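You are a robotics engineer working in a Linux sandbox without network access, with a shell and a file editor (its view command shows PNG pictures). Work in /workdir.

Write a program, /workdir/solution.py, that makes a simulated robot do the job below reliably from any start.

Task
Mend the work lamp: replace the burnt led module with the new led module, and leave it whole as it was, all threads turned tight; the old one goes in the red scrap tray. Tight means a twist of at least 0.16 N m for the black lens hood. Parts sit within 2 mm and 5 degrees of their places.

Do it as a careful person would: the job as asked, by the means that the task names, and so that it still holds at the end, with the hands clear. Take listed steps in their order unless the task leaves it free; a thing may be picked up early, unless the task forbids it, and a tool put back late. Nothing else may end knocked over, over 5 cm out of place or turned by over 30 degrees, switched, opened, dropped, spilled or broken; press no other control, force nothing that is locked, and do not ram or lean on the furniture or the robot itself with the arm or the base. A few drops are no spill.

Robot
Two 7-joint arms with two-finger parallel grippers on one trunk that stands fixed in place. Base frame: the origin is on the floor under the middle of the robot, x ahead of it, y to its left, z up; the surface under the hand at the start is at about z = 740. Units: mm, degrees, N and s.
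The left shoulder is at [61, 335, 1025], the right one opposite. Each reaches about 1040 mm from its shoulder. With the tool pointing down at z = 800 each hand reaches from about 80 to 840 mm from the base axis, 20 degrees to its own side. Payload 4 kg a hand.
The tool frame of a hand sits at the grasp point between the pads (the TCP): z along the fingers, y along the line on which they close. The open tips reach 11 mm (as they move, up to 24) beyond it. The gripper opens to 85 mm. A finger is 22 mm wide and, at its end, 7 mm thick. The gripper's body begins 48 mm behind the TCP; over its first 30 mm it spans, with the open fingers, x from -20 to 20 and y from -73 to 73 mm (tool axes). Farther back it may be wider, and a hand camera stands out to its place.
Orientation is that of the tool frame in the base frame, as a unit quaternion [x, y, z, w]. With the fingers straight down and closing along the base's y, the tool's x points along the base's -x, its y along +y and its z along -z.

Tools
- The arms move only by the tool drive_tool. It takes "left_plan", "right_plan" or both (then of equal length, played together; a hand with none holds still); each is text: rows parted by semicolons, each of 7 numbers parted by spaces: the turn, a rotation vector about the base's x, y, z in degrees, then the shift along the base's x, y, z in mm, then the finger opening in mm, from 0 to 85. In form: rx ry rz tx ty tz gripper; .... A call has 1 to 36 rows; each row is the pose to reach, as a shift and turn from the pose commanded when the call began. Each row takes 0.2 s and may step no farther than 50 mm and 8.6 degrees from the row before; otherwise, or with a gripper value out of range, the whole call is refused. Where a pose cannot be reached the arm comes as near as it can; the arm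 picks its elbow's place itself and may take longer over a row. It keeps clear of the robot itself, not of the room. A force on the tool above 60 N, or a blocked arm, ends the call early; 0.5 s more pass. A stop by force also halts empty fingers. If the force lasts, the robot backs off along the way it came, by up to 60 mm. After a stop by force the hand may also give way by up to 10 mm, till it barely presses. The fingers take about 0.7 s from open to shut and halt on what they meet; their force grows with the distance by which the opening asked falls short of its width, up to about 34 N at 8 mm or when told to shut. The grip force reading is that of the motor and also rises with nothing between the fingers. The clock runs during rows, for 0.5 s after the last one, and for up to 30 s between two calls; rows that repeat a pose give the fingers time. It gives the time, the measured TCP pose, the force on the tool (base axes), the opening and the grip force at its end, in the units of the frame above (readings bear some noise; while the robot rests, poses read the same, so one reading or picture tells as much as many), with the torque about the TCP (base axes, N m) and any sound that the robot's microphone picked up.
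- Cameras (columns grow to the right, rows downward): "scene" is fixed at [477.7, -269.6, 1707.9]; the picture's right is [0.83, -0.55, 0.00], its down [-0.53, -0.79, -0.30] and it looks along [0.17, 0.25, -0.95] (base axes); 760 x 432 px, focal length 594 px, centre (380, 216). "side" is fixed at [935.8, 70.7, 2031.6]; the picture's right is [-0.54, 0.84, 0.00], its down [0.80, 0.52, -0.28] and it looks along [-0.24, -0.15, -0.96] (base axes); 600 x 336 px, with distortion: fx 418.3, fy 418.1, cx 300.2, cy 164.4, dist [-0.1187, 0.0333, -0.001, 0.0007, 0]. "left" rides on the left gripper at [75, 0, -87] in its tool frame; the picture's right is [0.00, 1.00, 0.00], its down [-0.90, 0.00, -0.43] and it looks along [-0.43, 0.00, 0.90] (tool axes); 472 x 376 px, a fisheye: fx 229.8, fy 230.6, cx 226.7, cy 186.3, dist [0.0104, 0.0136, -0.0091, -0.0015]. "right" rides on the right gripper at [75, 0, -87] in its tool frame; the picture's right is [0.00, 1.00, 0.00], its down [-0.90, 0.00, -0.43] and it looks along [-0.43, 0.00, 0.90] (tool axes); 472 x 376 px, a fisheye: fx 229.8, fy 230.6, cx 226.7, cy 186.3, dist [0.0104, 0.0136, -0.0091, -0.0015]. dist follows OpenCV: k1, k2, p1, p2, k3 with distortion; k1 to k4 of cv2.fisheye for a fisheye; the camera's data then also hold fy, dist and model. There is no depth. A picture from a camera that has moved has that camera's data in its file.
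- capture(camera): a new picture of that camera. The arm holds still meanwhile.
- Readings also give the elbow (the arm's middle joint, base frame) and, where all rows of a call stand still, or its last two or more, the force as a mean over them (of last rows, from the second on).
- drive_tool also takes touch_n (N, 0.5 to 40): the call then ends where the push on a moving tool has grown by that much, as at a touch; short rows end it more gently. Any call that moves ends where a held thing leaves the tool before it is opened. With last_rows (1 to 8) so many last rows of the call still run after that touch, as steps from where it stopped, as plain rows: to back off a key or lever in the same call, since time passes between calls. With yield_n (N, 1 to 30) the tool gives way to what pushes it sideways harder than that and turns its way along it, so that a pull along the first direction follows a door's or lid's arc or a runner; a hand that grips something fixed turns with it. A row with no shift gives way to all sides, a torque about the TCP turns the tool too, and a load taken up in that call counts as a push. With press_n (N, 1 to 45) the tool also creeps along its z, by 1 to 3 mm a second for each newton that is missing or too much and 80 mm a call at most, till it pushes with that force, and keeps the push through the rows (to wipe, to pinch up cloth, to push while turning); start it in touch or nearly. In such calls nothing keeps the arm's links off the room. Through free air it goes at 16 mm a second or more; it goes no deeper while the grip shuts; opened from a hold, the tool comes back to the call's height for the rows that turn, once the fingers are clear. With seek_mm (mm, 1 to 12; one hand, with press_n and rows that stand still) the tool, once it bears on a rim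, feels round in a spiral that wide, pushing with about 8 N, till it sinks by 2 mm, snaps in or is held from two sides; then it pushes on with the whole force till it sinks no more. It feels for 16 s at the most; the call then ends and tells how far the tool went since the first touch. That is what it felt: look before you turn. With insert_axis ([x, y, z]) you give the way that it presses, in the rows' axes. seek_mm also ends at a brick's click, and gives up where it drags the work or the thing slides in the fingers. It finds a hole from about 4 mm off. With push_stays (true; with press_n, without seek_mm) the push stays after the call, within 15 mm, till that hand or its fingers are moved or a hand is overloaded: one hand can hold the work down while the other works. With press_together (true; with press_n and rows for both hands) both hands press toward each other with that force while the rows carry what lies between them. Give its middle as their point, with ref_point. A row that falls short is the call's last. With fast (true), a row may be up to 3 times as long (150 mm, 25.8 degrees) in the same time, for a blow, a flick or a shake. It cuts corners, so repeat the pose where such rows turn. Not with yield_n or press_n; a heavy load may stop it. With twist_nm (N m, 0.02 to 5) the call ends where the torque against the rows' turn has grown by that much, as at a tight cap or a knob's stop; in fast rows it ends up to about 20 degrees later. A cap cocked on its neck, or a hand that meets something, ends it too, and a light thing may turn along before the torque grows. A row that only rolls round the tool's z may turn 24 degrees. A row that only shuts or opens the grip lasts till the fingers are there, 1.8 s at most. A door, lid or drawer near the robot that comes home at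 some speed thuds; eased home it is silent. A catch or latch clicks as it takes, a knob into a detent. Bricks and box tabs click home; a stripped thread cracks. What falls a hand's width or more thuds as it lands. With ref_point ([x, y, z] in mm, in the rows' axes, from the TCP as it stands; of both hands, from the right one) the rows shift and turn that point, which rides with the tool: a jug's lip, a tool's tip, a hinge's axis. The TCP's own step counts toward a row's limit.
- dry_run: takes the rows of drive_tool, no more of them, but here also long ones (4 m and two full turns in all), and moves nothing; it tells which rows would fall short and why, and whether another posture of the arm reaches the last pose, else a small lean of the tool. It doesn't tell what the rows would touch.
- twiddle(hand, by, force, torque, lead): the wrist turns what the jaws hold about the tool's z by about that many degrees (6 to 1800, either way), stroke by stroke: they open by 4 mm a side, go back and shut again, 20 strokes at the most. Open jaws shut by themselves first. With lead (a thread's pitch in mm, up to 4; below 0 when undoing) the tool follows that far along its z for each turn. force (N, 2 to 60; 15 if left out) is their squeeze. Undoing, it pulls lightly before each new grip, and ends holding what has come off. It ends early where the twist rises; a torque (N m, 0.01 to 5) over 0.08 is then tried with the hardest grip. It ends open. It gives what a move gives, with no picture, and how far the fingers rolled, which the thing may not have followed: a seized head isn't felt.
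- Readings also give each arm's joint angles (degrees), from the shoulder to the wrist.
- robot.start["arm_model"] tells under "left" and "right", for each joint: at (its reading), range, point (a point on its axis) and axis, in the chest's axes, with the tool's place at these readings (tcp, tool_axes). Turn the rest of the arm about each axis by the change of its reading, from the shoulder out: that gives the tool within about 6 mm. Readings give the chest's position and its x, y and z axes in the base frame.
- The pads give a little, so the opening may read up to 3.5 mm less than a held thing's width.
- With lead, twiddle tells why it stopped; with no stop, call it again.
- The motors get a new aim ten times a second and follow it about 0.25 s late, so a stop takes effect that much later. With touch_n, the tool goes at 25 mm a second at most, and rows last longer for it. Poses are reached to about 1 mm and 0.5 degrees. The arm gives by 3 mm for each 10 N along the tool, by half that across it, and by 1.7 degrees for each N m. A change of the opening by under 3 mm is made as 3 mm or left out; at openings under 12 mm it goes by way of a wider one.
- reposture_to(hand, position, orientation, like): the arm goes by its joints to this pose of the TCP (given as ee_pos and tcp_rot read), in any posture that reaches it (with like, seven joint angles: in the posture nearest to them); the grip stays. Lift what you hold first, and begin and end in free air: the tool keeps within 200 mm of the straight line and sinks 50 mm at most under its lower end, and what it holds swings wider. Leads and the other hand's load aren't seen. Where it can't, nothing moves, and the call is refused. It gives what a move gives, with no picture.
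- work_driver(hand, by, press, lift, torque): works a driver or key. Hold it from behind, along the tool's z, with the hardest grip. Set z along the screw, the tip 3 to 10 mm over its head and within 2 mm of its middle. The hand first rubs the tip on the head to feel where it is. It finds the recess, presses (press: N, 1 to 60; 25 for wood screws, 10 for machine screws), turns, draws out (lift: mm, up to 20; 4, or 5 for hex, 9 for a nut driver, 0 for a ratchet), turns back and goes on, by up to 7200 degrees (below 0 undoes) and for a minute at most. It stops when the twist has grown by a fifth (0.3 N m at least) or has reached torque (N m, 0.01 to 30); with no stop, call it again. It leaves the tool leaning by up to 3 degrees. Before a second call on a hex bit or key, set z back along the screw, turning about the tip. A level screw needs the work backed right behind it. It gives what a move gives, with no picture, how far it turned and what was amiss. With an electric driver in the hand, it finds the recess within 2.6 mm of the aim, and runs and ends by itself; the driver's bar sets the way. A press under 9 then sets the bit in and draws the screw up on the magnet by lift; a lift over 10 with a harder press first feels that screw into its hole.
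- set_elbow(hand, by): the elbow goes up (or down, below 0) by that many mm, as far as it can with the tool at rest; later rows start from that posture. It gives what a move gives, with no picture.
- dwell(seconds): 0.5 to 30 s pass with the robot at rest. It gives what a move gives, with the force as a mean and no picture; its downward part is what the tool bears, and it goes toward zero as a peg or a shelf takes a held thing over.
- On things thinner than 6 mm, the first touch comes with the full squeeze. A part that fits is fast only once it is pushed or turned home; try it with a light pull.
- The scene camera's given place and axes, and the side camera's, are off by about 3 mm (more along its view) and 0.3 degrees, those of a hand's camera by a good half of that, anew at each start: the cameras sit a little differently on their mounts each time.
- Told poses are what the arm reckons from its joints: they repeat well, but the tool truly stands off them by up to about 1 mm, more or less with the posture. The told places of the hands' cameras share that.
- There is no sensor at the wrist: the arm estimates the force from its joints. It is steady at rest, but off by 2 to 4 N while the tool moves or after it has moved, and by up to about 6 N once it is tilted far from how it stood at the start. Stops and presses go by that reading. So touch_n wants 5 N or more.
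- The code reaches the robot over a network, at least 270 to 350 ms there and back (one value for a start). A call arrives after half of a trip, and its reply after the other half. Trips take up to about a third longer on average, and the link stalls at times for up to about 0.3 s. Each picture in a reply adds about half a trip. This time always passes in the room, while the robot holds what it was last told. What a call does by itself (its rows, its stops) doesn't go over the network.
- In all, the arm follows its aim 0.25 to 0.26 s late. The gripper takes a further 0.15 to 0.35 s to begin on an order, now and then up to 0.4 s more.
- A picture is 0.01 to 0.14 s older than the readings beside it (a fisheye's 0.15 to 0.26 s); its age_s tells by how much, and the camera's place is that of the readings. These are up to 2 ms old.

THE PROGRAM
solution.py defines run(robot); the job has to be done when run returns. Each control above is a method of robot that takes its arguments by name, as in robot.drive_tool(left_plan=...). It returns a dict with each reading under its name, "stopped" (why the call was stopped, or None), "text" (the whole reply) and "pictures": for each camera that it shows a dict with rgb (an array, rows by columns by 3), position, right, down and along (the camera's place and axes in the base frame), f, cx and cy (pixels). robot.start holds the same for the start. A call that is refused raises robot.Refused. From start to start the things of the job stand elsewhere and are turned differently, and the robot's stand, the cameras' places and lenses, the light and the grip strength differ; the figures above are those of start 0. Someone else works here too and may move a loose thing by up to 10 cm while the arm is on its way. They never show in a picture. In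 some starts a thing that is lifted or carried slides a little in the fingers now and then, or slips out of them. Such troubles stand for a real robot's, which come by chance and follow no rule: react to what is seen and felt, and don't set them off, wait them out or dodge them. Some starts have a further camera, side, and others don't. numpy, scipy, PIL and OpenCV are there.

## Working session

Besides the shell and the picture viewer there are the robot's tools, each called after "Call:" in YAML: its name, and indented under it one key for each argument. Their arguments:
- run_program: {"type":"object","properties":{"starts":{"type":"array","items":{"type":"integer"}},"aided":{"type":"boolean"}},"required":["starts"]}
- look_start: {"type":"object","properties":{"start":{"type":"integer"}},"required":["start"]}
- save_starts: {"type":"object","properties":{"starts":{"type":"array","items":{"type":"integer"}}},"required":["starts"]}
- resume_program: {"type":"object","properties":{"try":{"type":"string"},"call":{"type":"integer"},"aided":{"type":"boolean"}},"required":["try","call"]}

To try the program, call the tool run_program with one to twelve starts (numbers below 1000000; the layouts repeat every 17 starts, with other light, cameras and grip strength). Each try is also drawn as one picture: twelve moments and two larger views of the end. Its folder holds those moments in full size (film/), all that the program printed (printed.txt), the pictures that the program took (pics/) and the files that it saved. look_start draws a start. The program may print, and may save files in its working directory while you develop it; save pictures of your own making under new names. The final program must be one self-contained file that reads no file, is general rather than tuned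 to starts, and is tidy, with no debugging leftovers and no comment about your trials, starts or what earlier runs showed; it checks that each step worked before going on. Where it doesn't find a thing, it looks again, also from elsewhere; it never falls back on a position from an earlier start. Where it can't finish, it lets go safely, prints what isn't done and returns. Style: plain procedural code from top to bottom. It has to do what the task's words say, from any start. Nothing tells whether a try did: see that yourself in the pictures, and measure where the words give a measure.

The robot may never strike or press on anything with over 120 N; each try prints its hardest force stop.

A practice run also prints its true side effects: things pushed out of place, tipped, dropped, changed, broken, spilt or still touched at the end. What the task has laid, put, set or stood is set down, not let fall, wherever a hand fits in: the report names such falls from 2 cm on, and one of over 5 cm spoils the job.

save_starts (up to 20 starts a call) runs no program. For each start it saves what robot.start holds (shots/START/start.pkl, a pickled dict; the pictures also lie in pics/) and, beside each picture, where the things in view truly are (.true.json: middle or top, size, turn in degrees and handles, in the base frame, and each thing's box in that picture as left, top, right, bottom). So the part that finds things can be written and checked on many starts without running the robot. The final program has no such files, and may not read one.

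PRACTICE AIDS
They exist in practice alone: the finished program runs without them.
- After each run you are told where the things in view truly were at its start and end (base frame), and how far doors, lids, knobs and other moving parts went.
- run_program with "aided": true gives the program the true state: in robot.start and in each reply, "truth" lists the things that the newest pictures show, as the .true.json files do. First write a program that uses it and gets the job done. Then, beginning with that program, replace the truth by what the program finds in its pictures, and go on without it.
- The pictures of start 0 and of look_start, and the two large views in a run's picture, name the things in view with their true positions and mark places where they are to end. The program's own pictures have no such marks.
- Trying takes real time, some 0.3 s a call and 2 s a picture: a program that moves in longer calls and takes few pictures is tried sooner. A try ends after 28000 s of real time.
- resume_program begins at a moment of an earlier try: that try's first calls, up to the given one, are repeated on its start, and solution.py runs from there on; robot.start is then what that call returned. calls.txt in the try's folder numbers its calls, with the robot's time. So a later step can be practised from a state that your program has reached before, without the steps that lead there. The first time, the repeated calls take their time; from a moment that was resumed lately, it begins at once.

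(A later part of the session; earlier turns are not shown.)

```bash
cd /workdir; cat src/c_see.py src/d_find.py
```

```text
# ---------------------------------------------------------------- pictures

def look(hand):
    """A new picture of that hand's camera, with colours reckoned against the table's."""
    return develop(hand, S.robot.capture(camera=hand)['pictures'][hand])


def develop(hand, picture):
    view = SimpleNamespace(hand=hand, picture=picture, tool=tool(hand))
    view.axes = np.array([picture['right'], picture['down'], picture['along']], float)
    view.position = np.array(picture['position'], float) + view.tool.apply(S.mount_error[hand])
    rgb = cv2.GaussianBlur(np.asarray(picture['rgb'], np.float32), (0, 0), 0.7) + 6
    hue = np.stack([np.log(rgb[..., 0] / rgb[..., 1]), np.log(rgb[..., 1] / rgb[..., 2])], -1)
    bright = rgb.mean(-1) > 80
    if hand not in S.table_colour:
        ahead = to_pixels(view, grid(tcp(hand) + [60, 0, 0], 130, 10, TABLE)).round().astype(int)
        column, row = ahead[(ahead >= 0).all(-1) & (ahead < rgb.shape[1::-1]).all(-1)].T
        S.table_colour[hand] = np.median(rgb[row, column][bright[row, column]], 0)
    table = S.table_colour[hand]
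    for tolerance in (0.05, 0.025):
        alike = bright & (np.abs(hue - np.log(table[:2] / table[1:])).max(-1) < tolerance)
        if alike.sum() > 3000:
            table = np.median(rgb[alike], 0)
    r, g, b = np.moveaxis(rgb / table, -1, 0)
    view.seen = unhidden(view)
    view.rgb = np.dstack([r, g, b])
    view.light = (r + g + b) / 3
    view.warmth = np.log(g / b)
    view.brass = np.log(r / b)
    view.yellow = np.clip((g - b) / 0.6, 0, 1)
    view.red = np.clip((r - 1.5 * g) / 0.25, 0, 1)
    view.black = np.clip(-view.warmth / 0.1, 0, 1) * np.clip((0.95 - view.light) / 0.2, 0, 1)
    view.silver = np.clip((b - (r + g) / 2) / 0.1, 0, 1) * (view.light > 0.4) * view.seen
    view.part = {'hood': view.black * (view.light < 0.62) * view.seen,
                 'reflector': np.clip((-view.warmth - 0.06) / 0.03, 0, 1) * (view.light > 0.56) * view.seen,
                 'lens': np.clip((view.silver - 0.1) / 0.25, 0, 1) * (view.light > 0.75)}
    brown = (view.light < 0.62) & (r > 1.04 * g) & (r < 1.33 * g) & (view.warmth < 0.2)
    view.burnt = np.float32(ndimage.binary_opening(brown, np.ones((6, 6)))) * view.seen
    view.blue = np.clip((-view.warmth - 0.25) / 0.2, 0, 1)
    view.table = np.float32((np.abs(np.log(r / g)) < 0.06) & (np.abs(view.warmth) < 0.045) & (view.light > 0.45))
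    return view


def unhidden(view):
    """The part of the picture that lies within the lens's circle and clear of the hand's own fingers."""
    picture, gap = view.picture, width(view.hand) / 2
    row, column = np.indices(picture['rgb'].shape[:2])
    seen = np.float32(np.hypot(column - picture['cx'], row - picture['cy']) < 1.12 * picture['f'])
    tip = min(FINGERTIP, 40 - 0.66 * gap) + 1
    for side in (-1, 1):
        finger = [(x, side * y, z) for x in (-13, 13)
                  for y, z in ((gap - 1.5, tip), (gap + 10, tip), (gap - 1.5, -48), (gap + 25, -20), (80, -48))]
        pixels = to_pixels(view, tcp(view.hand) + view.tool.apply(finger))
        cv2.fillConvexPoly(seen, cv2.convexHull(np.int32(pixels.round())), 0)
    return seen


def to_pixels(view, points):
    picture = view.picture
    x, y, z = np.moveaxis((points - view.position) @ view.axes.T, -1, 0)
    radius = np.hypot(x, y) + 1e-9
    angle = np.minimum(np.arctan2(radius, z), 1.4)
    scale = angle * np.polyval([*picture['dist'][3::-1], 1], angle ** 2) / radius
    return np.stack([picture['cx'] + picture['f'] * x * scale, picture['cy'] + picture['fy'] * y * scale], -1)


def sample(view, field, points):
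    """What a field of the picture reads at points of the base frame."""
    pixels = to_pixels(view, np.asarray(points, float))
    return ndimage.map_coordinates(field, [pixels[..., 1], pixels[..., 0]], order=1)


def patches(view, field, z, smallest, largest, heights=None):
    """The points of each patch, of an area in that range, that a field shows at height z, clear of those heights."""
    ground = grid(view.position, min(500, 2.2 * (view.position[2] - z)), 2, z)
    shown = sample(view, field, ground) > 0.45
    for height in () if heights is None else range(1, 100, 12):
        ray = ground + (view.position - ground) * (TABLE + height - z) / (view.position[2] - z)
        shown &= read_map(heights, ray) < height
    count, labels, stats, _ = cv2.connectedComponentsWithStats(np.uint8(shown))
    return [ground[labels == k] for k in range(1, count) if smallest < 4 * stats[k, cv2.CC_STAT_AREA] < largest]


def circle(radius, z=0.0, count=36):
    return np.array([radius * unit(a) + z * UP for a in np.arange(count) * 360 / count])


def box_rim(length, breadth, shift=0.0, spacing=3.0):
    """An outline as its points and their outward normals."""
    along = [u for u in np.arange(0, 0.43 * length, spacing) for u in {u, -u}]
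    across = [v for v in np.arange(0, 0.37 * breadth, spacing) for v in {v, -v}]
    rim = [(u + shift, k * breadth / 2, 0, 0, k, 0) for u in along for k in (-1, 1)]
    rim += [(k * length / 2 + shift, v, 0, k, 0, 0) for v in across for k in (-1, 1)]
    return np.hsplit(np.array(rim, float), 2)


def silhouette(view, pose, rim, low, high):
    """Set an upright thing's rim to the heights at which the camera sees its outline."""
    points, normals = rim
    facing = ((view.position - placed(pose, points)) * placed((0, 0, pose[2]), normals)).sum(-1) > 0
    return points + np.where(facing, low, high)[:, None] * UP, normals


def contrast(view, field, poses, outline, widths=(0.6, 1.2, 2.4)):
    """By how much a field is stronger inside an outline than outside, for each pose."""
    points, normals = outline
    offsets = np.array(widths)[:, None, None] * normals
    step = sample(view, field, placed(poses, points - offsets)) - sample(view, field, placed(poses, points + offsets))
    return step.mean((-1, -2))


def climb(score, pose, step):
    """The pose of the best score nearby, and that score."""
    pose, step = np.array(pose, float), np.array(step, float)
    moves = np.array(list(itertools.product(*[(0, -1, 1) if s else (0,) for s in step])))
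    for _ in range(60):
        scores = score(pose + moves * step)
        best = int(np.argmax(scores))
        pose += moves[best] * step
        step *= 0.5 if best == 0 else 1.0
        if step.max() < 0.03:
            break
    return pose, float(scores[best])


def surrounded(view, p, radius):
    """How much of a ring round p, as far as it is seen, is bare table."""
    ring = circle(radius, TABLE + 5) + at(p, 0)
    return sample(view, view.table * view.seen, ring).sum() / max(12, sample(view, view.seen, ring).sum())


def best_of(found):
    found = [f for f in found if f is not None]
    return max(found, key=lambda f: f[1])[0] if found else None


# ---------------------------------------------------------------- finding things

def fit_lamp(view, pose):
    """Fit the yellow case and the frame of its switch, leaving out what the hood may hide."""
    for step in (3.0, 0.5):
        rim = box_rim(134, 58)
        points, normals = silhouette(view, pose, rim, np.where(rim[1][:, 0], LID - 5, TABLE + 2), LID - 0.8)
        seen = placed(pose, points)
        rays = (view.position - seen) / (view.position[2] - seen[:, 2:])
        passing = np.array([seen + rays * (z - seen[:, 2:]) for z in (LID, LID + 18, LID + 37)])
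        clear = np.linalg.norm((passing - socket(pose))[..., :2], axis=-1).min(0) > 33
        case = points[clear], normals[clear]
        switch = silhouette(view, pose, box_rim(20, 14, SWITCH, 1.5), LID, LID + 2)
        widths = step * np.array([0.6, 1.2, 2.0]) + 0.3
        pose, score = climb(lambda poses: 0.7 * contrast(view, view.yellow, poses, case, widths)
                            - 0.3 * contrast(view, view.yellow, poses, switch, np.minimum(widths, 2)),
                            pose, (step, step, step))
    sides = contrast(view, view.yellow, pose, case, (3.0,))
    frame = -contrast(view, view.yellow, pose, switch, (2.5,))
    paper = sample(view, view.silver, placed(pose, case[0] + 7 * case[1])).mean()
    return (pose, score) if sides > 0.35 and frame > 0.3 and paper < 0.35 else None


def find_lamp(view):
    found = []
    for patch in patches(view, view.yellow, LID, 1800, 20000):
        around = grid(patch.mean(0), 60, 2, LID)
        blanks = np.uint8(sample(view, view.yellow, around) < 0.35)
        count, labels, stats, _ = cv2.connectedComponentsWithStats(blanks)
        for k in range(1, count):
            if 30 < stats[k, cv2.CC_STAT_AREA] < 130:
                switch = around[labels == k].mean(0)
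                poses = np.array([(*(switch - SWITCH * unit(yaw))[:2], yaw) for yaw in range(-180, 180, 4)])
                rim = box_rim(134, 58)
                scores = contrast(view, view.yellow, poses, (rim[0] + LID * UP, rim[1]), (3, 6))
                found.append(fit_lamp(view, poses[np.argmax(scores)]))
    return best_of(found)


def fit_socket(view, lamp):
    """Set the lamp's pose exactly by the rim of its hood, of its reflector or of its bare collar."""
    dark, bluish = -view.rgb[..., 0], view.rgb[..., 2]
    rims = [climb(lambda poses: contrast(view, field, poses, (circle(radius, LID + height), circle(1.0)), (0.6, 1.2)),
                  socket(lamp, 0), (1, 1, 0))
            for field, radius, height in ((dark, 29, 33), (bluish, 22, 30), (dark, 25.4, 8))]
    middle, clearness = max(rims, key=lambda rim: rim[1])
    shift = middle - socket(lamp, 0)
    return lamp + shift if np.linalg.norm(shift) < 6 and clearness > 0.15 else None


def uppermost(view, lamp):
    """Which part lies uppermost in the socket."""
    def ring(field, radius, z):
        return sample(view, field, socket(lamp, z) + circle(radius)).mean()

    if ring(np.float32(view.rgb[..., 0] < 0.65) * view.black, 25, LID + 37) > 0.6:
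        return 'hood'
    if ring(view.blue, 17, LID) < 0.3:
        return 'reflector'
    if min(ring(view.blue, radius, LID) for radius in (13.5, 18)) < 0.9:
        return 'loose module'
    if ring(view.blue, 9, LID) > 0.8:
        return 'nothing'
    return 'new module' if ring(view.light, 7, LID + BODY) > 0.7 else 'old module'


def lie_of(patch):
    """Middle of a patch and the direction of its length."""
    x, y, _ = (patch - patch.mean(0)).T
    return at(patch.mean(0), np.degrees(np.angle(((x + 1j * y) ** 2).sum())) / 2)


def find_loose_module(view, lamp):
    """Pose of a module that lies loose in the socket or on the case, or None."""
    u, v = np.meshgrid(np.arange(-65, 66), np.arange(-27, 28))
    spots, out = placed(lamp, np.dstack([u, v, np.full(u.shape, LID)])), np.hypot(u - SOCKET, v)
    case = (out > 28.5) & ((np.abs(u - SWITCH) > 12.5) | (np.abs(v) > 9.5))
    hidden = (out < 21) & (sample(view, view.blue, spots) < 0.5) | case & (sample(view, view.yellow, spots) < 0.3)
    hidden = ndimage.binary_opening(hidden & (sample(view, view.seen, spots) > 0.9), np.ones((5, 5)))
    if hidden.sum() < 80:
        return None
    return lie_of(spots[hidden] + (view.position - spots[hidden]) * 10 / (view.position[2] - LID))


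def holds_scrap(view, tray):
    """Whether something of a module's size lies in the tray."""
    floor = placed(tray, [(u, v, TABLE + 12) for u in range(-50, 51, 2) for v in range(-36, 37, 2)])
    return 4 * (sample(view, view.rgb[..., 0] / view.rgb[..., 1], floor) < 1.33).sum() > 150


def find_tray(view):
    found = []
    for patch in patches(view, view.red, TRAY_RIM, 2000, 22000):
        (x, y), (a, b), yaw = cv2.minAreaRect(np.float32(patch[:, :2]))
        for pose in ((x, y, yaw), (x, y, yaw + 90)):
            outline = silhouette(view, pose, box_rim(120, 90), TABLE + 8, TRAY_RIM)
            pose, score = climb(lambda poses: contrast(view, view.red, poses, outline, (2, 4, 8)), pose, (4, 4, 4))
            if score > 0.4 and surrounded(view, pose, 95) > 0.4:
                found.append((pose, score))
    return best_of(found)


def spot_part(view, name):
    """Where the hood, the reflector or the lens shows, whichever way up, on what was free table."""
    field = cv2.morphologyEx(np.float32(view.part[name]), cv2.MORPH_CLOSE, np.ones((7, 7)))
    z, area = TABLE + {'hood': 30, 'reflector': 33, 'lens': 12}[name], SIZE[name][0] ** 2
    found = [patch for patch in patches(view, field, z, 0.3 * area, 1.6 * area, relief(name, 0))
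             if np.ptp(patch, axis=0).max() < 1.7 * SIZE[name][0]]
    return best_of([(at(patch.mean(0), 0), -apart(patch.mean(0), view.position)) for patch in found])


def fit_part(view, name, p):
    """Exact pose of the hood, the reflector or the lens and which way up it is, seen from straight above."""
    field = view.black if name == 'hood' else view.silver

    def fit(rim, z, yaws=(0,)):
        def score(poses):
            return contrast(view, field, poses, (rim[0] + z * UP, rim[1]))

        poses = np.vstack([grid(p, 8, 2, yaw).reshape(-1, 3) for yaw in yaws])
        return climb(score, poses[np.argmax(score(poses))], (1, 1, 4 * (len(yaws) > 1)))

    def ring(values, radius):
        return np.median(sample(view, values, at(pose, top) + circle(radius)))

    top = TABLE + (12 if name == 'lens' else LENGTH[name])
    pose, clearness = fit((circle(27.8 if name == 'hood' else 22), circle(1.0)), top)
    if name == 'lens':
        return pose, clearness, 'upside down' if ring(view.silver, 14) > 0.55 else 'upright'
    if name == 'hood':
        lying = fit(box_rim(40, 59), TABLE + 35, range(0, 180, 15))
        overturned = ring(view.light, 23) < 0.37
    else:
        lying = fit(box_rim(30, 30), TABLE + 40, streaks(view, at(p, TABLE + 42), 12)[:1])
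        overturned = ring(view.light, 18) > 0.85 * max(ring(view.light, 14), ring(view.light, 20))
    if lying[1] > clearness:
        return *lying, 'on its side'
    return pose, clearness, 'upside down' if overturned else 'upright'


def streaks(view, p, radius):
    """Direction of the streaks of light along a lying shiny cylinder, and how clear they are (0 to 1)."""
    around = grid(p, radius + 1, 0.5, p[2])
    gx, gy = np.gradient(sample(view, view.light, around))
    inner = apart(around, p) < radius
    grain = ((gx + 1j * gy)[inner] ** 2).sum() / (gx ** 2 + gy ** 2)[inner].sum()
    return np.degrees(np.angle(grain)) / 2 + 90, abs(grain)


def spot_module(view, field, others):
    """Where the field shows a small thing that lies on the table, apart from the others."""
    found = []
    for patch in patches(view, field, TABLE + 16, 50, 650):
        pose = lie_of(patch)
        alone = surrounded(view, pose, 27)
        if alone > 0.5 and np.ptp(patch, axis=0).max() < 36 and all(apart(pose, p) > 18 for p in others):
            found.append((pose, alone * min(len(patch), 40)))
    return best_of(found)


def fit_module(view, p):
    """Middle of the lying module's body and the yaw toward its LED, seen from straight above."""
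    z = TABLE + 19
    for _ in range(3):
        around = grid(p, 15, 0.5, z)
        weight = sample(view, view.silver, around) ** 2
        if weight.sum() < 250:
            return None
        p = (around * weight[..., None]).sum((0, 1)) / weight.sum()
    yaw, clearness = streaks(view, p, 6.2)
    pose = at(p, yaw)
    ends = np.hsplit(np.array([(k * BODY / 2, v, z, k, 0, 0) for k in (-1, 1) for v in (-5, -4, -3, -2, 2, 3, 4, 5)]), 2)
    poses = np.array([pose + u * unit(pose[2]) for u in np.arange(-3, 3, 0.1)])
    scores = contrast(view, view.silver + view.light, poses, ends)
    pose = poses[np.argmax(scores)]
    beyond = placed(pose, [[[(k * u, v, z - 5) for u in (12, 13, 14)] for v in np.arange(-8, 8.1, 0.5)] for k in (-1, 1)])
    lines = np.array([sample(view, field, beyond).mean(-1) for field in (view.brass, view.light / 2)])
    behind, ahead = np.linalg.norm(lines[..., 4:-4] - (lines[..., 8:] + lines[..., :-8]) / 2, axis=0).max(-1)
    if clearness < 0.5 or scores.max() < 0.4 or abs(behind - ahead) < 0.05:
        return None
    return pose + (180 * UP if ahead > behind else 0)


def find_holes(view, lamp):
    """Middle and direction of the socket's two brass rings, or None if they don't show."""
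    rings = [circle(1.0, count=12) * radius + (u, 0, LID) for radius in (1.9, 3.4, 0.3) for u in (-PIN, PIN)]
    rings = np.array(rings).reshape(3, -1, 3)

    def score(poses):
        return sample(view, view.rgb[..., 0], placed(poses, rings)).mean(-1) @ (1, -0.7, -0.3)

    poses = grid(socket(lamp), 4, 0.5, lamp[2]).reshape(-1, 3)
    pose, clearness = climb(score, poses[np.argmax(score(poses))], (0.3, 0.3, 0))
    return pose if clearness > 0.05 else None


def fit_pins(shots, play):
    """Offset (up to play) and turn of the pins under the right hand, from views at several of its yaws."""
    strokes = [(u, 0, -depth) for u in (-PIN, PIN) for depth in (-1.5, 1.2, 3.0, 4.8, 7.5)]
    weights = np.kron(np.eye(2), [-1, 1, 1, 1, -1]).T / 3
    fields = [view.brass - 0.4 * np.log(view.light) for view, _, _ in shots]

    def score(guesses):
        total = 0
        for field, (view, pose, z) in zip(fields, shots):
            right = view.axes[0]
            points = placed(pose, placed(guesses[..., :3], strokes))
            points += guesses[..., None, 3:4] * right + (z - guesses[..., None, 4:]) * UP
            ridge = sum(k * sample(view, field, points + v * right) for k, v in ((1, 0), (-0.5, -1.7), (-0.5, 1.7)))
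            total = total + (ridge @ weights).min(-1) + (ridge @ weights).mean(-1)
        return total / 2 / len(shots)

    offsets = np.arange(-play, play + 0.1, 1)
    guesses = np.array(list(itertools.product(offsets, (0,), range(0, 180, 10), offsets, np.arange(24, 45, 2))))
    fits = [climb(score, guess, (0.4, 0.4, 4, 0.4, 0.8)) for guess in guesses[np.argsort(-score(guesses))[:3]]]
    guess, clearness = max(fits, key=lambda fit: fit[1])
    return guess[:3] if clearness > 0.1 else None
```

```bash
cd /workdir; cat src/e_plan.py src/f_look.py
```

```text
# ---------------------------------------------------------------- room on the table

AREA = grid((600, 0), 560, 4, TABLE)


def chart(view):
    """Note where the picture shows bare table."""
    near = apart(AREA, view.position) < 1.8 * (view.position[2] - TABLE)
    S.bare |= ndimage.binary_opening(near & (sample(view, view.table, AREA) > 0.6), np.ones((3, 3)))


def covered(name, margin):
    x, y, yaw = S.place[name]
    along, across = (np.abs((AREA - (x, y, 0)) @ unit(yaw + turn)) for turn in (0, 90))
    return (along < SIZE[name][0] / 2 + margin) & (across < SIZE[name][1] / 2 + margin)


def relief(without=None, margin=2, low=30):
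    """Heights over the table, grown by some cells; the unknown counts as low at its edge and tall farther in."""
    unknown = ~S.bare
    behind = np.cumsum(S.bare, 0) > 0
    heights = unknown * low + behind * 6 * np.maximum(ndimage.distance_transform_edt(unknown) - 3, 0)
    for name in S.place:
        if name != without:
            heights = np.maximum(heights, covered(name, 2) * SIZE[name][2])
    return ndimage.maximum_filter(heights, 2 * margin + 1)


def read_map(values, points):
    cells = np.round((np.asarray(points) - AREA[0, 0])[..., :2] / 4).astype(int).clip(0, len(AREA) - 1)
    return values[cells[..., 0], cells[..., 1]]


def room(heights, points):
    """How far points are from everything that stands on the table, and from its edge."""
    return read_map(4 * ndimage.distance_transform_edt(heights == 0) + 8, points)


def fits(hand, p, angles, heights, opening=85.0, reserve=0.0):
    """Whether the hand can come down to p (one or many) without touching anything."""
    tips = [(x, k * y, FINGERTIP) for x in (-11, 11) for y in (opening / 2, opening / 2 + 12) for k in (-1, 1)]
    points = p[..., None, :] + attitude(*angles).apply(np.vstack([HULL, tips]))
    below = read_map(heights, points)
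    free = ((below == 0) | (points[..., 2] > TABLE + below)).all(-1)
    for q in (p, p * (1, 1, 0) + TRAVEL * UP):
        free &= (stretch(hand, q, angles) > FOLDED) & (stretch(hand, q, angles) < REACH - reserve)
    return free & (abs(angles[0] - midway(hand, p)) < 160)


def switch_end(lamp):
    """TCP and angles of the left hand that holds the lamp."""
    return placed(lamp, (-48, 0, TABLE + 24)), (wrap(lamp[..., 2].mean() + 180, 90), -60)


def hood_end(lamp):
    """TCP and angles of the right hand that holds the lamp down."""
    return placed(lamp, (47, 0, TABLE + 27)), (wrap(lamp[..., 2].mean() + 180, 90), 32)


def workable(lamps, heights, reserve=0.0):
    """Whether both hands can do their parts at lamps of one yaw."""
    return ((abs(wrap(lamps[..., 2], -90) + 90) < 30 - reserve / 2)
            & (room(heights, placed(lamps, [(u, 0, 0) for u in range(-75, 76, 25)])).min(-1) > 45 + reserve)
            & fits('left', *switch_end(lamps), heights, reserve=15 + reserve)
            & fits('right', *hood_end(lamps), heights, reserve=15 + reserve)
            & fits('right', socket(lamps, LID + 27), (180,), heights, reserve=15 + reserve))


def leverage(lamp):
    """How far from its shoulder the left wrist is when it pulls the module; nearer, it pulls harder."""
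    return apart(placed(lamp, (SOCKET - 280, 0, 0)), SHOULDER['left'])


def work_pose():
    """The nearest pose of the lamp that is well workable; None if it is best left where it is."""
    lamp, heights = S.place['lamp'], relief('lamp')
    choices = [lamp] if workable(lamp, heights) else []
    if choices and leverage(lamp) < S.leverage + 20:
        return None
    for yaw in np.unique(np.clip(wrap(lamp[2], -90) + np.arange(-30, 31, 10), -110, -70)):
        lamps = grid(lamp, 240, 12, yaw).reshape(-1, 3)
        choices += list(lamps[workable(lamps, heights, 12)])
    if not choices:
        raise Trouble('there is no room to work on the lamp')
    best = min(choices, key=lambda pose: 80 * (pose is not lamp) + apart(pose, lamp) + abs(wrap(pose[2] - lamp[2]))
               + 5 * max(0, leverage(pose) - S.leverage))
    return None if best is lamp else best


def free_spot(name, hand, attitudes):
    """The best place to set a thing down, and which attitude suits it: roomy, in reach, out of the hands' way."""
    spots, heights, lamp = AREA[::3, ::3].reshape(-1, 3), relief(), S.place['lamp']
    space = room(heights, spots)
    cost = apart(spots, tcp(hand) if 'module' in name else placed(lamp, (110, -80, 0))) + 1e4 * (spots[:, 0] < 330)
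    cost += 8 * np.maximum(0, 85 - space) + 2 * np.maximum(0, 120 - space) + 1e4 * (space < SIZE[name][0] / 2 + 25)
    for first, last, berth in ((-75, 100, 125), (-300, -75, 175 * (name in LENGTH))):
        lane = placed(lamp, [(u, 0, 0) for u in range(first, last + 1, 25)])
        cost += 8 * np.maximum(0, berth - apart(spots[:, None], lane).min(-1))
    for taker in SHOULDER if 'module' in name else ['right']:
        cost += 1e4 * (stretch(taker, spots + (TRAVEL - TABLE) * UP, (0,)) > REACH - 25)
    costs = np.array([cost + 15 * k + 1e4 * ~fits(hand, spots + 20 * UP - attitude(*angles).apply(PAD * UP), angles,
                                                  heights, width(hand) + 17) for k, angles in enumerate(attitudes)])
    if costs.min() >= 1e4:
        raise Trouble('there is no room for the ' + name)
    choice, best = np.unravel_index(np.argmin(costs), costs.shape)
    return spots[best], attitudes[choice]


def meeting_place():
    """Where the hands pass the module on: near the lamp, over open table."""
    spots, heights = grid((550, 20), 120, 12, TRAVEL).reshape(-1, 3), relief()
    cost = apart(spots, socket(S.place['lamp'])) + 8 * np.maximum(0, 130 - room(heights, spots))
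    for back in (0, 60, 120):
        cost += 1e4 * ~fits('left', spots + (0, back, -5), (270, 90), heights, reserve=20)
    cost += 1e4 * ~fits('right', spots, (180,), heights, reserve=20)
    return spots[np.argmin(cost)] + 55 * UP * (cost.min() >= 1e4)


# ---------------------------------------------------------------- looking

def sight(view, name):
    """The pose at which the picture shows a thing, or None."""
    if name in LENGTH:
        return spot_part(view, name)
    if 'module' not in name:
        return find_lamp(view) if name == 'lamp' else find_tray(view)
    others = [S.place[other] for other in S.place if 'module' in other and other != name]
    return spot_module(view, view.silver if name == 'new module' else view.burnt, others)


def nearer_hand(p):
    return 'right' if apart(p, SHOULDER['right']) < max(700, apart(p, SHOULDER['left'])) else 'left'


def hover(hand, p, z=TRAVEL, turns=TURNS):
    """A picture from straight above p, with the TCP at height z if there is room for that."""
    if not (S.holding and hand == 'right'):
        rest(OTHER[hand])
    heights = relief()
    for height, turn in itertools.product((z, z + 20, TRAVEL, TRAVEL + 60), turns):
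        yaw = midway(hand, p) + turn
        angles = leaning(hand, p + CAMERA[0] * unit(yaw), yaw)
        spot = at(p - attitude(*angles).apply(CAMERA), height)
        if fits(hand, spot - 8 * UP, angles, heights, S.opening[hand], reserve=-8):
            travel(hand, spot, angles)
            view = look(hand)
            chart(view)
            return view
    raise Trouble('the %s hand cannot look at %s' % (hand, np.round(p[:2])))


def search(name):
    """Look for a thing all over the table; yields each pose at which it seems to be."""
    for hand in ('left', 'right') if name == 'tray' else ('right', 'left'):
        for p, yaw in itertools.product(LOOKOUTS[hand], (90, 200)):
            rest(OTHER[hand])
            travel(hand, np.array(p), (yaw,), within=4)
            pose = sight(look(hand), name)
            if pose is not None:
                yield pose
    raise Trouble('the %s is nowhere to be seen' % name)


def examine(hand, name, **where):
    """Find a thing's exact pose from close above it; returns the picture that showed it."""
    close = height = TABLE + (75 if 'module' in name else 130 if name == 'tray' else 110)
    leads = search(name)
    for _ in range(14):
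        view = hover(hand, S.place[name], height, **where)
        pose = sight(view, name)
        if pose is None and height == close:
            height = TRAVEL + 50
            continue
        S.place[name] = next(leads) if pose is None else pose
        if height == close and apart(view.position, pose) < 15:
            return view
        height = close
    raise Trouble('the %s does not show clearly' % name)


def examine_part(hand, name):
    """Find the hood, the reflector or the lens exactly; returns which way up it is."""
    for turns in (TURNS, TURNS[::-1]):
        pose, clearness, way = fit_part(examine(hand, name, turns=turns), name, S.place[name])
        if clearness > 0.2:
            S.place[name] = pose
            return way
    raise Trouble('the %s does not show clearly' % name)


def examine_lying(hand, **where):
    """Find the new module exactly; returns the picture, or None if it doesn't lie flat."""
    for _ in range(2):
        view = examine(hand, 'new module', **where)
        pose = fit_module(view, S.place['new module'])
        if pose is not None:
            S.place['new module'] = pose
            return view
    return None


def examine_socket(hand, **where):
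    """Find the socket from straight above it, by its rim or else by the case; returns the picture."""
    for _ in range(2):
        view = hover(hand, socket(S.place['lamp']), TABLE + 115, **where)
        lamp = fit_socket(view, S.place['lamp'])
        if lamp is not None:
            S.place['lamp'] = lamp
            break
        examine(hand, 'lamp')
    return view


def expect_in_socket(part):
    view = examine_socket('right')
    seen = uppermost(view, S.place['lamp'])
    if seen != part:
        raise Trouble('the socket shows: %s; expected: %s' % (seen, part))
    return view


def calibrate(hand, name):
    """Two looks from opposite sides tell by how much a camera is off on its mount."""
    for _ in range(3):
        if hand in S.calibrated:
            return
        looks = []
        for turns in ((-90, -45, -135, -160), (90, 135, 45, 160)):
            view = examine_socket(hand, turns=turns) if name == 'lamp' else examine_lying(hand, turns=turns)
            if view is None:
                raise Trouble('the %s does not show clearly' % name)
            looks.append((view.tool.as_matrix(), S.place[name]))
        (first, p), (second, q) = looks
        if apart(p, q) < 9:
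            S.mount_error[hand][:2] += np.linalg.solve((first - second)[:2, :2], (q - p)[:2])
            S.calibrated.add(hand)


def confirm(hand, name, tolerance=10.0):
    """A last look before the hand goes down, in case the thing was moved meanwhile."""
    pose = sight(look(hand), name)
    if pose is None or apart(pose, S.place[name]) > tolerance:
        if pose is not None:
            S.place[name] = pose
        raise Trouble('the %s is no longer where it was' % name)


def survey():
    """Map the table and find the lamp, the tray and the new module."""
    views = []
    for hand in ('right', 'left'):
        rest(hand)
        views.append(look(hand))
    for hand in ('left', 'right'):
        rest(OTHER[hand])
        travel(hand, LOOKOUTS[hand][0], (90,), within=4)
        views.append(look(hand))
    for view in views:
        chart(view)
    for name in ('lamp', 'tray', 'new module'):
        found = [(pose, -apart(pose, view.position)) for view in views for pose in [sight(view, name)] if pose is not None]
        S.place[name] = best_of(found) if found else next(search(name))
        S.bare |= covered(name, 20)
```

```bash
cd /workdir; cat src/g_job.py
```

```text
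# ---------------------------------------------------------------- handling

def plan_pinch(hand, name, choices, across, strict=False):
    """The first choice of pinch point and angles that leaves room for the hand, with less to spare if need be."""
    for spare, margin, low in [(21, 2, 30)] + [(18, 0, 30), (11, 0, 1)] * (not strict):
        heights, opening = relief(name, margin, low), across + spare
        for p, angles in choices:
            turned = attitude(*angles)
            spot = p - turned.apply(PAD * UP)
            tips = turned.apply([(x, y * (opening / 2 + 7), FINGERTIP) for x in (-11, 11) for y in (-1, 1)])
            spot[2] = max(spot[2], TABLE + 2 - tips[:, 2].min())
            if fits(hand, spot, angles, heights, opening, reserve=-8):
                return spot, angles, opening, across
    return None


def pick(hand, name, plan):
    """Take a thing off the table."""
    if plan is None:
        raise Trouble('there is no room to take the ' + name)
    spot, angles, opening, across = plan
    travel(hand, at(spot, max(spot[2] + 20, TABLE + max(SIZE[name][1:]) + 32)), angles, opening)
    confirm(hand, name, 14 if name in LENGTH else 7)
    reach_down(hand, spot)
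    grasp(hand, name, across)
    carry(hand, name, angles[1:])


def put(hand, p, angles, pose, margin=14):
    """Lower what the hand carries till it bears, with the TCP at about p, and let go of it at that pose."""
    move(hand, p + margin * UP, angles)
    if not touch(hand, p - margin * UP, 6):
        raise Trouble('nothing takes the %s over' % S.load[hand])
    S.place[S.load[hand]] = S.parked[S.load[hand]] = pose
    grip(hand, min(85, width(hand) + 17))
    rise(hand)


def both_ways(hand, p, yaw):
    return sorted((wrap(yaw + k, midway(hand, p)) for k in (0, 180)), key=lambda y: abs(y - midway(hand, p)))


def shift_lamp(goal):
    """Carry the lamp to the goal, just off the table where the way is free."""
    hand = nearer_hand((S.place['lamp'] + goal) / 2)
    examine(hand, 'lamp')
    lamp = S.place['lamp']
    turn = wrap(goal[2] - lamp[2])
    way = np.linspace(lamp, at(goal, lamp[2] + turn), 8)
    free = (room(relief('lamp'), placed(way, box_rim(134, 58)[0])) > 8).all()
    lift = (6 if free else 36) * UP
    start, end = (placed(pose, (-16, 0, TABLE + 22)) for pose in (lamp, goal))
    far, turned = max((start, 0), (end, turn), key=lambda stop: apart(stop[0], SHOULDER[hand]))
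    yaws = np.array(both_ways(hand, start, lamp[2] + turn / 2)) - turn / 2
    pick(hand, 'lamp', plan_pinch(hand, 'lamp', [(start, (yaw, *leaning(hand, far, yaw + turned)[1:])) for yaw in yaws], 58))
    S.home.append(lamp)
    spot = S.aim[hand][0]
    target = placed(at(end, turn), spot - at(start, 0))
    move(hand, spot + lift)
    move(hand, target + lift, S.angles[hand] + (turn, 0, 0))
    put(hand, target, None, goal, margin=6)


def ready_lamp():
    """If need be, move the lamp to where both hands can work on it."""
    hand = nearer_hand(S.place['lamp'])
    examine(hand, 'lamp')
    calibrate(hand, 'lamp')
    goal = work_pose()
    if goal is not None:
        shift_lamp(goal)
        examine('right', 'lamp')
    calibrate('right', 'lamp')
    examine_socket('right')


def hold_lamp():
    """The left hand takes the lamp by its switch end."""
    if not S.holding:
        ready_lamp()
        rest('right')
        p, angles = switch_end(S.place['lamp'])
        travel('left', p + 50 * UP, angles, 85)
        confirm('left', 'lamp')
        reach_down('left', p)
        grasp('left', 'lamp')
        S.holding = True
        examine('right', 'lamp')


def over_socket(z, opening=None):
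    p = socket(S.place['lamp'], z)
    travel('right', p, (midway('right', p) - 70,), opening, within=0.7)


def turn_hood(way, **options):
    """Turn the hood on (1) or off (-1); returns why the hand stopped and how far it rolled."""
    rolled = 0.0
    for _ in range(3):
        reply = call('twiddle', hand='right', by=900 * way, force=40, lead=2 * way, **options)
        take_bearings('right')
        rolled += abs(float(reply['text'].split('fingers rolled:')[1].split()[0]))
        S.opening['right'] = 0 if width('right') < 62 else 75
        if reply['stopped']:
            break
    return reply['stopped'] or '', rolled


def set_down(hand, yaws=()):
    """Stand or lay what the hand carries on a free spot, with the hand at one of these yaws if it matters."""
    name = S.load[hand]
    if name == 'lamp':
        return put(hand, at(tcp(hand), TABLE + 38), None, at(tcp(hand), 0))
    withdraw(hand)
    yaws = yaws or sorted([S.angles[hand][0], *range(90, 271, 30)], key=lambda yaw: abs(yaw - S.angles[hand][0]))
    spot, angles = free_spot(name, hand, [(yaw, *S.lean[hand]) for yaw in yaws])
    p = at(spot - attitude(*angles).apply(PAD * UP), TABLE + 35)
    travel(hand, at(p, TRAVEL), angles, within=4)
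    put(hand, p, angles, at(spot, angles[0]), margin=22)


def turn_over(name):
    """The right hand passes a part head-on to the left one, which then holds it the other way up."""
    meeting = at(meeting_place(), TRAVEL + 55)
    rest('left')
    travel('right', within_reach('right', meeting - (0, 60, 0)), (180,), within=4)
    move('right', meeting - (0, PAD, 0), (180, 0, -90))
    travel('left', within_reach('left', meeting + (0, 190, 0)), (270,), 85, within=4)
    move('left', meeting + (0, 150, 0), (270, 90), within=4)
    move('left', meeting + (0, 50, 0))
    reach_down('left', meeting + (0, PAD + 3, 0))
    check_load('right')
    grasp('left', name)
    grip('right', 85)
    carry('left', name)
    rest('right')


def plan_part(hand, name, way):
    """How to take the hood, the reflector or the lens off the table; a lying one by its ends if need be."""
    def plan(height, yaws, across):
        p = at(S.place[name], TABLE + height)
        return plan_pinch(hand, name, [(p, leaning(hand, p, yaw)) for yaw in yaws], across)

    pose, diameter = S.place[name], SIZE[name][0]
    if way == 'on its side':
        return (plan(diameter / 2, both_ways(hand, pose, pose[2]), diameter)
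                or plan(diameter / 2, both_ways(hand, pose, pose[2] + 90), LENGTH[name]))
    yaws = midway(hand, pose) + np.array([-70, -92, -48, -115, -25, -3, 20, 42, 65])
    return plan(GRIP_HEIGHT[name] - PAD if way == 'upright' else 17.5, yaws, diameter)


def stand_up(name):
    """See to it that the hood, the reflector or the lens stands upright where it was last set down."""
    for _ in range(6):
        hand = nearer_hand(S.place[name])
        way = examine_part(hand, name)
        if way == 'upright' and name in S.parked and apart(S.place[name], S.parked[name]) < 30:
            return
        rest(OTHER[hand])
        if 'lens' not in S.place:
            lens = sight(hover(hand, S.place[name], TRAVEL + 80), 'lens')
            if lens is not None:
                S.place['lens'] = S.astray['lens'] = lens
        pick(hand, name, plan_part(hand, name, way))
        if hand == 'right' and not S.lean[hand].any():
            if way == 'upside down':
                turn_over(name)
                hand = 'left'
            elif way == 'on its side' and width(hand) > SIZE[name][0] - 7:
                S.lean[hand] -= (70, 0)
        set_down(hand)
    raise Trouble('the %s does not stand upright' % name)


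def fetch(name, uppermost_part):
    """The right hand takes up a parked part while the left one holds the lamp."""
    for _ in range(3):
        hold_lamp()
        expect_in_socket(uppermost_part)
        stand_up(name)
        if S.holding:
            return pick('right', name, plan_part('right', name, 'upright'))
    raise Trouble('the %s does not stay where it is put' % name)


def lift_out(name):
    """Take the reflector, with the lens in it, or the lens alone out of the lamp and park it."""
    over_socket(LID + 80, 62)
    reach_down('right', socket(S.place['lamp'], FOOT[name] + GRIP_HEIGHT[name]))
    grasp('right', name)
    carry('right', name)
    set_down('right')


def set_in(name):
    """Lower the reflector or the lens into its seat in the lamp and let go."""
    seat = socket(S.place['lamp'], FOOT[name] + GRIP_HEIGHT[name])
    over_socket(seat[2] + 34)
    touch('right', seat - 12 * UP, 5)
    if tcp('right')[2] > seat[2] + 4:
        press('right', 8, seek_mm=4)
    if tcp('right')[2] > seat[2] + 4:
        raise Trouble('the %s does not sink into its seat' % name)
    grip('right', 62)


def feel_lens():
    """How far over the lid the shut fingers meet something above the reflector's mouth."""
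    over_socket(LID + 92, 0)
    touch('right', socket(S.place['lamp'], LID + 28 + FINGERTIP), 6)
    height = tcp('right')[2] - FINGERTIP - LID
    rise('right')
    grip('right', 85)
    return height


def plan_module(hand, name):
    """How to take a module off the table from above: across its length and by its middle if there is room."""
    module = S.place[name]
    points = placed(module, np.vstack([np.zeros(3), circle(6, count=4)]) + (TABLE + 10) * UP)
    yaws = [yaw for turn in (0, 90, 20, -20) for yaw in both_ways(hand, module, module[2] + turn)]
    return plan_pinch(hand, name, [(p, leaning(hand, p, yaw)) for yaw in yaws for p in points], 22)


def lift_off_lamp(name, module):
    """Take a module that came to rest on the lamp, with the fingertips no lower than the collar."""
    p = at(module, LID + 7.5 + FINGERTIP)
    travel('right', p + 35 * UP, both_ways('right', p, module[2])[:1], 40)
    if touch('right', p, 5):
        move('right', tcp('right') + 0.5 * UP)
    grasp('right', name)
    carry('right', name)
    set_down('right')


def recover(name):
    """Find out where a thing that slipped came to rest, and take it out of the way if need be."""
    rest('left')
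    rest('right')
    if name != 'lamp' and name not in S.place:
        view = examine('right', 'lamp')
        module = find_loose_module(view, S.place['lamp']) if 'module' in name else None
        seen = uppermost(examine_socket('right'), S.place['lamp'])
        if seen == name or name == 'lens' and feel_lens() > 33:
            return S.astray.pop(name)
        if module is not None:
            return lift_off_lamp(name, module)
    S.place.setdefault(name, S.astray[name])
    if name in LENGTH:
        stand_up(name)
    elif name != 'old module' or not holds_scrap(examine('left', 'tray'), S.place['tray']):
        examine(nearer_hand(S.place[name]), name)
    S.astray.pop(name, None)


def get_clear():
    """Back to a safe state: both hands empty, and every part either in the lamp or on the table."""
    for hand in ('right', 'left'):
        if not S.load[hand] and not (hand == 'left' and S.holding):
            if S.opening[hand] < width(hand) - 3:
                grip(hand, min(85, width(hand) + 16))
            withdraw(hand)
            rise(hand, max(TRAVEL, tcp(hand)[2] + 35 * (hand == 'right')))
    for hand in sorted(SHOULDER, key=lambda hand: bool(S.load[hand])):
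        if S.load[hand]:
            set_down(hand)
        rest(hand)


def let_go():
    """Leave the hands empty and clear, as far as that can be done."""
    for _ in range(3):
        try:
            return get_clear()
        except (Trouble, S.robot.Refused) as trouble:
            print('Trouble in letting go: %s.' % trouble)


def persist(step):
    """Do a step; after a mishap, get clear and begin it again."""
    for attempt in range(7):
        try:
            if attempt:
                get_clear()
            while S.astray:
                recover(list(S.astray)[-1])
            return step()
        except (Trouble, S.robot.Refused) as trouble:
            print('Trouble: %s.' % trouble)
    raise Trouble('too many attempts')


# ---------------------------------------------------------------- the job

def take_off_hood():
    if 'hood' in S.place:
        return
    hold_lamp()
    expect_in_socket('hood')
    over_socket(LID + 75, 85)
    reach_down('right', socket(S.place['lamp'], LID + GRIP_HEIGHT['hood']))
    grasp('right', 'hood')
    if 'come off' not in turn_hood(-1)[0]:
        grasp('right', 'hood')
    start = S.aim['right'][0]
    if drive('right', start + 12 * UP, step=2, touch_n=8) and holds('right'):
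        move('right', start)
        raise Trouble('the hood does not come off')
    carry('right', 'hood')
    set_down('right')


def take_off_reflector():
    if 'reflector' not in S.place:
        hold_lamp()
        expect_in_socket('reflector')
        lift_out('reflector')


def pull_old_module():
    """The right hand holds the lamp down while the left one pulls."""
    hold_lamp()
    expect_in_socket('old module')
    lamp = S.place['lamp']
    p, angles = hood_end(lamp)
    travel('right', p + 50 * UP, angles, 85)
    reach_down('right', p)
    grasp('right', 'lamp')
    grip('left', 85)
    S.holding = False
    start, angles = switch_end(lamp)
    p = socket(lamp, LID + 22) - attitude(*angles).apply(17 * UP)
    move('left', at(start, p[2] + 25))
    move('left', p + 25 * UP, opening=36)
    reach_down('left', p)
    grasp('left', 'old module')
    drive('left', p + 28 * UP, step=3)
    if tcp('left')[2] < p[2] + 20:
        move('left', p, within=3)
        S.leverage = leverage(lamp) - 90
        raise Trouble('the old module sits too tight to be pulled at this reach')
    S.leverage = np.inf
    carry('left', 'old module', angles[1:])
    check_load('left')
    grip('right', 85)
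    rest('right')


def scrap_old_module():
    if 'old module' not in S.place:
        pull_old_module()
    elif holds_scrap(examine('left', 'tray'), S.place['tray']):
        return
    else:
        examine(nearer_hand(S.place['old module']), 'old module')
        if nearer_hand(S.place['old module']) == 'right' and plan_module('right', 'old module'):
            pick('right', 'old module', plan_module('right', 'old module'))
            set_down('right')
        examine('left', 'old module')
        pick('left', 'old module', plan_module('left', 'old module'))
    examine('left', 'tray')
    p = at(S.place['tray'], TABLE + 35)
    yaw = midway('left', p) - 145
    angles = np.add(leaning('left', p, yaw), (0, 10, 0))
    p -= at(attitude(*angles).apply(PAD * UP), 0)
    travel('left', p + 35 * UP, angles)
    confirm('left', 'tray', 18)
    put('left', p, angles, at(p, 0))
    if not holds_scrap(examine('left', 'tray'), S.place['tray']):
        raise Trouble('the old module is not in the tray')


def left_pinch():
    """Where and how the left hand takes the lying new module by its pin end, if it can."""
    module = S.place['new module']
    way = placed(module, (-12.5, 0, TABLE + 10)), (wrap(module[2], midway('left', module)), 0, 0)
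    return plan_pinch('left', 'new module', [way], 20, strict=True)


def lay_module_flat():
    """Tip the new module over if it stands on an end."""
    for turn in (0, 90, 180):
        hand = nearer_hand(S.place['new module'])
        if examine_lying(hand):
            return
        S.place['new module'][2] = midway(hand, S.place['new module']) + turn
        pick(hand, 'new module', plan_module(hand, 'new module'))
        S.lean[hand] -= (60, 0)
        set_down(hand)
    raise Trouble('the new module does not lie flat')


def lay_module_ready():
    """Lay the new module where, and how, the left hand can take it."""
    module = S.place['new module']
    hand = nearer_hand(module)
    pick(hand, 'new module', plan_module(hand, 'new module'))
    flip = S.angles[hand][0] - module[2]
    yaws = [yaw for yaw in range(60, 301, 20) if abs(wrap(yaw - flip - 150)) < 85]
    set_down(hand, sorted(yaws, key=lambda yaw: abs(yaw - S.angles[hand][0])))


def take_new_module():
    """The left hand picks the module up, stands it upright and passes it to the right hand."""
    lay_module_flat()
    if not left_pinch():
        lay_module_ready()
    calibrate('left', 'new module')
    if not (examine_lying('left') and left_pinch()):
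        raise Trouble('the new module lies awkwardly')
    pick('left', 'new module', left_pinch())
    meeting = meeting_place()
    travel('left', within_reach('left', meeting), (270,), within=4)
    move('left', meeting, (270, 90), within=0.7)
    p = meeting + (0, -PAD, 37)
    # With its pins in line along the pads, the module doesn't tip over when it is pushed.
    pins = fit_pins([(look('left'), at(p, 90), p[2])], 2)
    yaw = 90 if pins is None else wrap(90 + pins[2], 150, 180)
    travel('right', p + (0, -60, 75), (yaw,), 36)
    move('right', p + 28 * UP)
    reach_down('right', p)
    check_load('left')
    grasp('right', 'new module')
    grip('left', 85)
    carry('right', 'new module', (-60, 0))


def measure_pins(holes):
    """Over the socket, the left camera watches the pins from below while the right hand turns."""
    p = at(holes, LID + 152)
    travel('right', p, (180,))
    yaw = next(yaw for yaw in range(270, 360, 5) if stretch('left', p - 37 * UP, (yaw, 90)) < REACH - 50)
    spot = p - 37 * UP - PAD * unit(yaw)
    travel('left', within_reach('left', spot - 170 * unit(yaw) + 40 * UP), (yaw,), 85, within=4)
    move('left', spot - 130 * unit(yaw) + 20 * UP, (yaw, 90), within=4)
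    move('left', spot)
    shots = []
    for yaw in (292, 225, 157, 90):
        move('right', p, (yaw,), within=0.7)
        shots.append((look('left'), at(tcp('right'), yaw), tcp('right')[2]))
    rest('left')
    return fit_pins(shots, 6)


def push_down(force):
    """Push till the force is reached; the arm flexes outward, so the push leans toward the shoulder."""
    p = tcp('right')
    drive('right', p + 40 * (0.2 * unit(midway('right', p)) - UP), step=2, touch_n=force)


def land(p):
    """Come down on p in short steps, each of which makes up for how far the arm is off."""
    aim = p.copy()
    move('right', p + 10 * UP)
    for height in (8, 6, 4, 2):
        drive('right', aim + height * UP)
        aim += 0.65 * at(p - tcp('right'), 0)
    touch('right', aim - 15 * UP, 5)
    return tcp('right')


def push_pins_in(holes, pins, force):
    """Push where the pins most likely meet the holes, spot after spot, till the module snaps in or gives way."""
    yaw = wrap(holes[2] - pins[2], midway('right', holes) - 55, 180)
    p = at(holes - placed((0, 0, yaw), at(pins, 0)), LID + 40)
    spots = grid(p, 3, 0.1, 0)
    chance = np.exp(-apart(spots, p) ** 2 / 2)
    S.snapped = False
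    move('right', p + 20 * UP, (yaw,))
    for _ in range(9):
        likeliest = np.argmax(ndimage.gaussian_filter(chance, 4))
        p = land(at(spots.reshape(-1, 3)[likeliest], p[2]))
        push_down(force)
        if S.snapped or tcp('right')[2] < p[2] - 3:
            return True
        chance[apart(spots, p) < 0.7] *= 0.1
        rise('right', p[2] + 10)
    return False


def insert_module():
    """Plug the module in that the right hand holds; each round measures anew and pushes harder."""
    for force in (22, 30, 38):
        holes = find_holes(expect_in_socket('nothing'), S.place['lamp'])
        pins = None if holes is None else measure_pins(holes)
        if pins is not None and push_pins_in(holes, pins, force):
            return grip('right', 30)
    raise Trouble('the pins do not enter the socket')


def check_new_module():
    if uppermost(examine_socket('right'), S.place['lamp']) != 'new module':
        S.astray['new module'] = socket(S.place['lamp'], 0)
        raise Trouble('the new module is not in its socket')


def plug_in_new_module():
    if 'new module' in S.place:
        examine('right', 'lamp')
        if stretch('left', *switch_end(S.place['lamp'])) > REACH:
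            ready_lamp()
        take_new_module()
        insert_module()
    check_new_module()
    over_socket(LID + 55, 0)
    push_down(30)
    seated = tcp('right')[2] < LID + 44.5
    rise('right')
    grip('right', 85)
    check_new_module()
    if not seated:
        over_socket(LID + 65, 36)
        reach_down('right', socket(S.place['lamp'], LID + 37))
        grasp('right', 'new module')
        carry('right', 'new module', (-60, 0))
        raise Trouble('the new module does not sit flat')


def put_back_reflector():
    take_off_reflector()
    fetch('reflector', 'new module')
    set_in('reflector')
    expect_in_socket('reflector')


def put_back_lens():
    """Feel whether the lens still sits in the reflector; if not, put it there."""
    for _ in range(3):
        hold_lamp()
        height = feel_lens()
        if abs(height - SIZE['reflector'][2]) < 2.5:
            return
        if height > 33:
            lift_out('lens')
        S.place.setdefault('lens', socket(S.place['lamp'], 0))
        fetch('lens', 'reflector')
        set_in('lens')
    raise Trouble('the lens does not sit right')


def put_back_hood():
    take_off_hood()
    put_back_lens()
    fetch('hood', 'reflector')
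    over_socket(LID + 85)
    touch('right', socket(S.place['lamp'], LID + 20))
    if tcp('right')[2] > LID + 33.5:
        press('right', 8, seek_mm=3)
    S.load['right'] = None
    stopped, rolled = turn_hood(1, torque=0.3)
    grip('right', 85)
    rise('right')
    if 'torque' not in stopped or rolled < 800:
        raise Trouble('the hood does not come tight')


def put_back_lamp():
    rest('left')
    if S.home:
        shift_lamp(S.home[0])
    rest('left')
    rest('right')


def run(robot):
    S.robot, S.reply = robot, robot.start
    S.aim, S.angles, S.lean, S.table_colour = {}, {}, {}, {}
    S.place, S.parked, S.astray = {}, {}, {}
    S.opening, S.load = {'left': 85.0, 'right': 85.0}, {'left': None, 'right': None}
    S.mount_error, S.calibrated = {'left': np.zeros(3), 'right': np.zeros(3)}, set()
    S.bare, S.home, S.leverage = np.zeros(AREA.shape[:2], bool), [], 600.0
    S.holding, S.snapped = False, False
    for hand in ('left', 'right'):
        take_bearings(hand)
    steps = [survey, take_off_hood, take_off_reflector, scrap_old_module,
             plug_in_new_module, put_back_reflector, put_back_hood, put_back_lamp]
    try:
        while steps:
            persist(steps[0])
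            steps.pop(0)
        print('The lamp is mended.')
    except Trouble as trouble:
        print('Stopped: %s.' % trouble)
        print('Not done: %s.' % ', '.join(step.__name__.replace('_', ' ') for step in steps))
        let_go()
```

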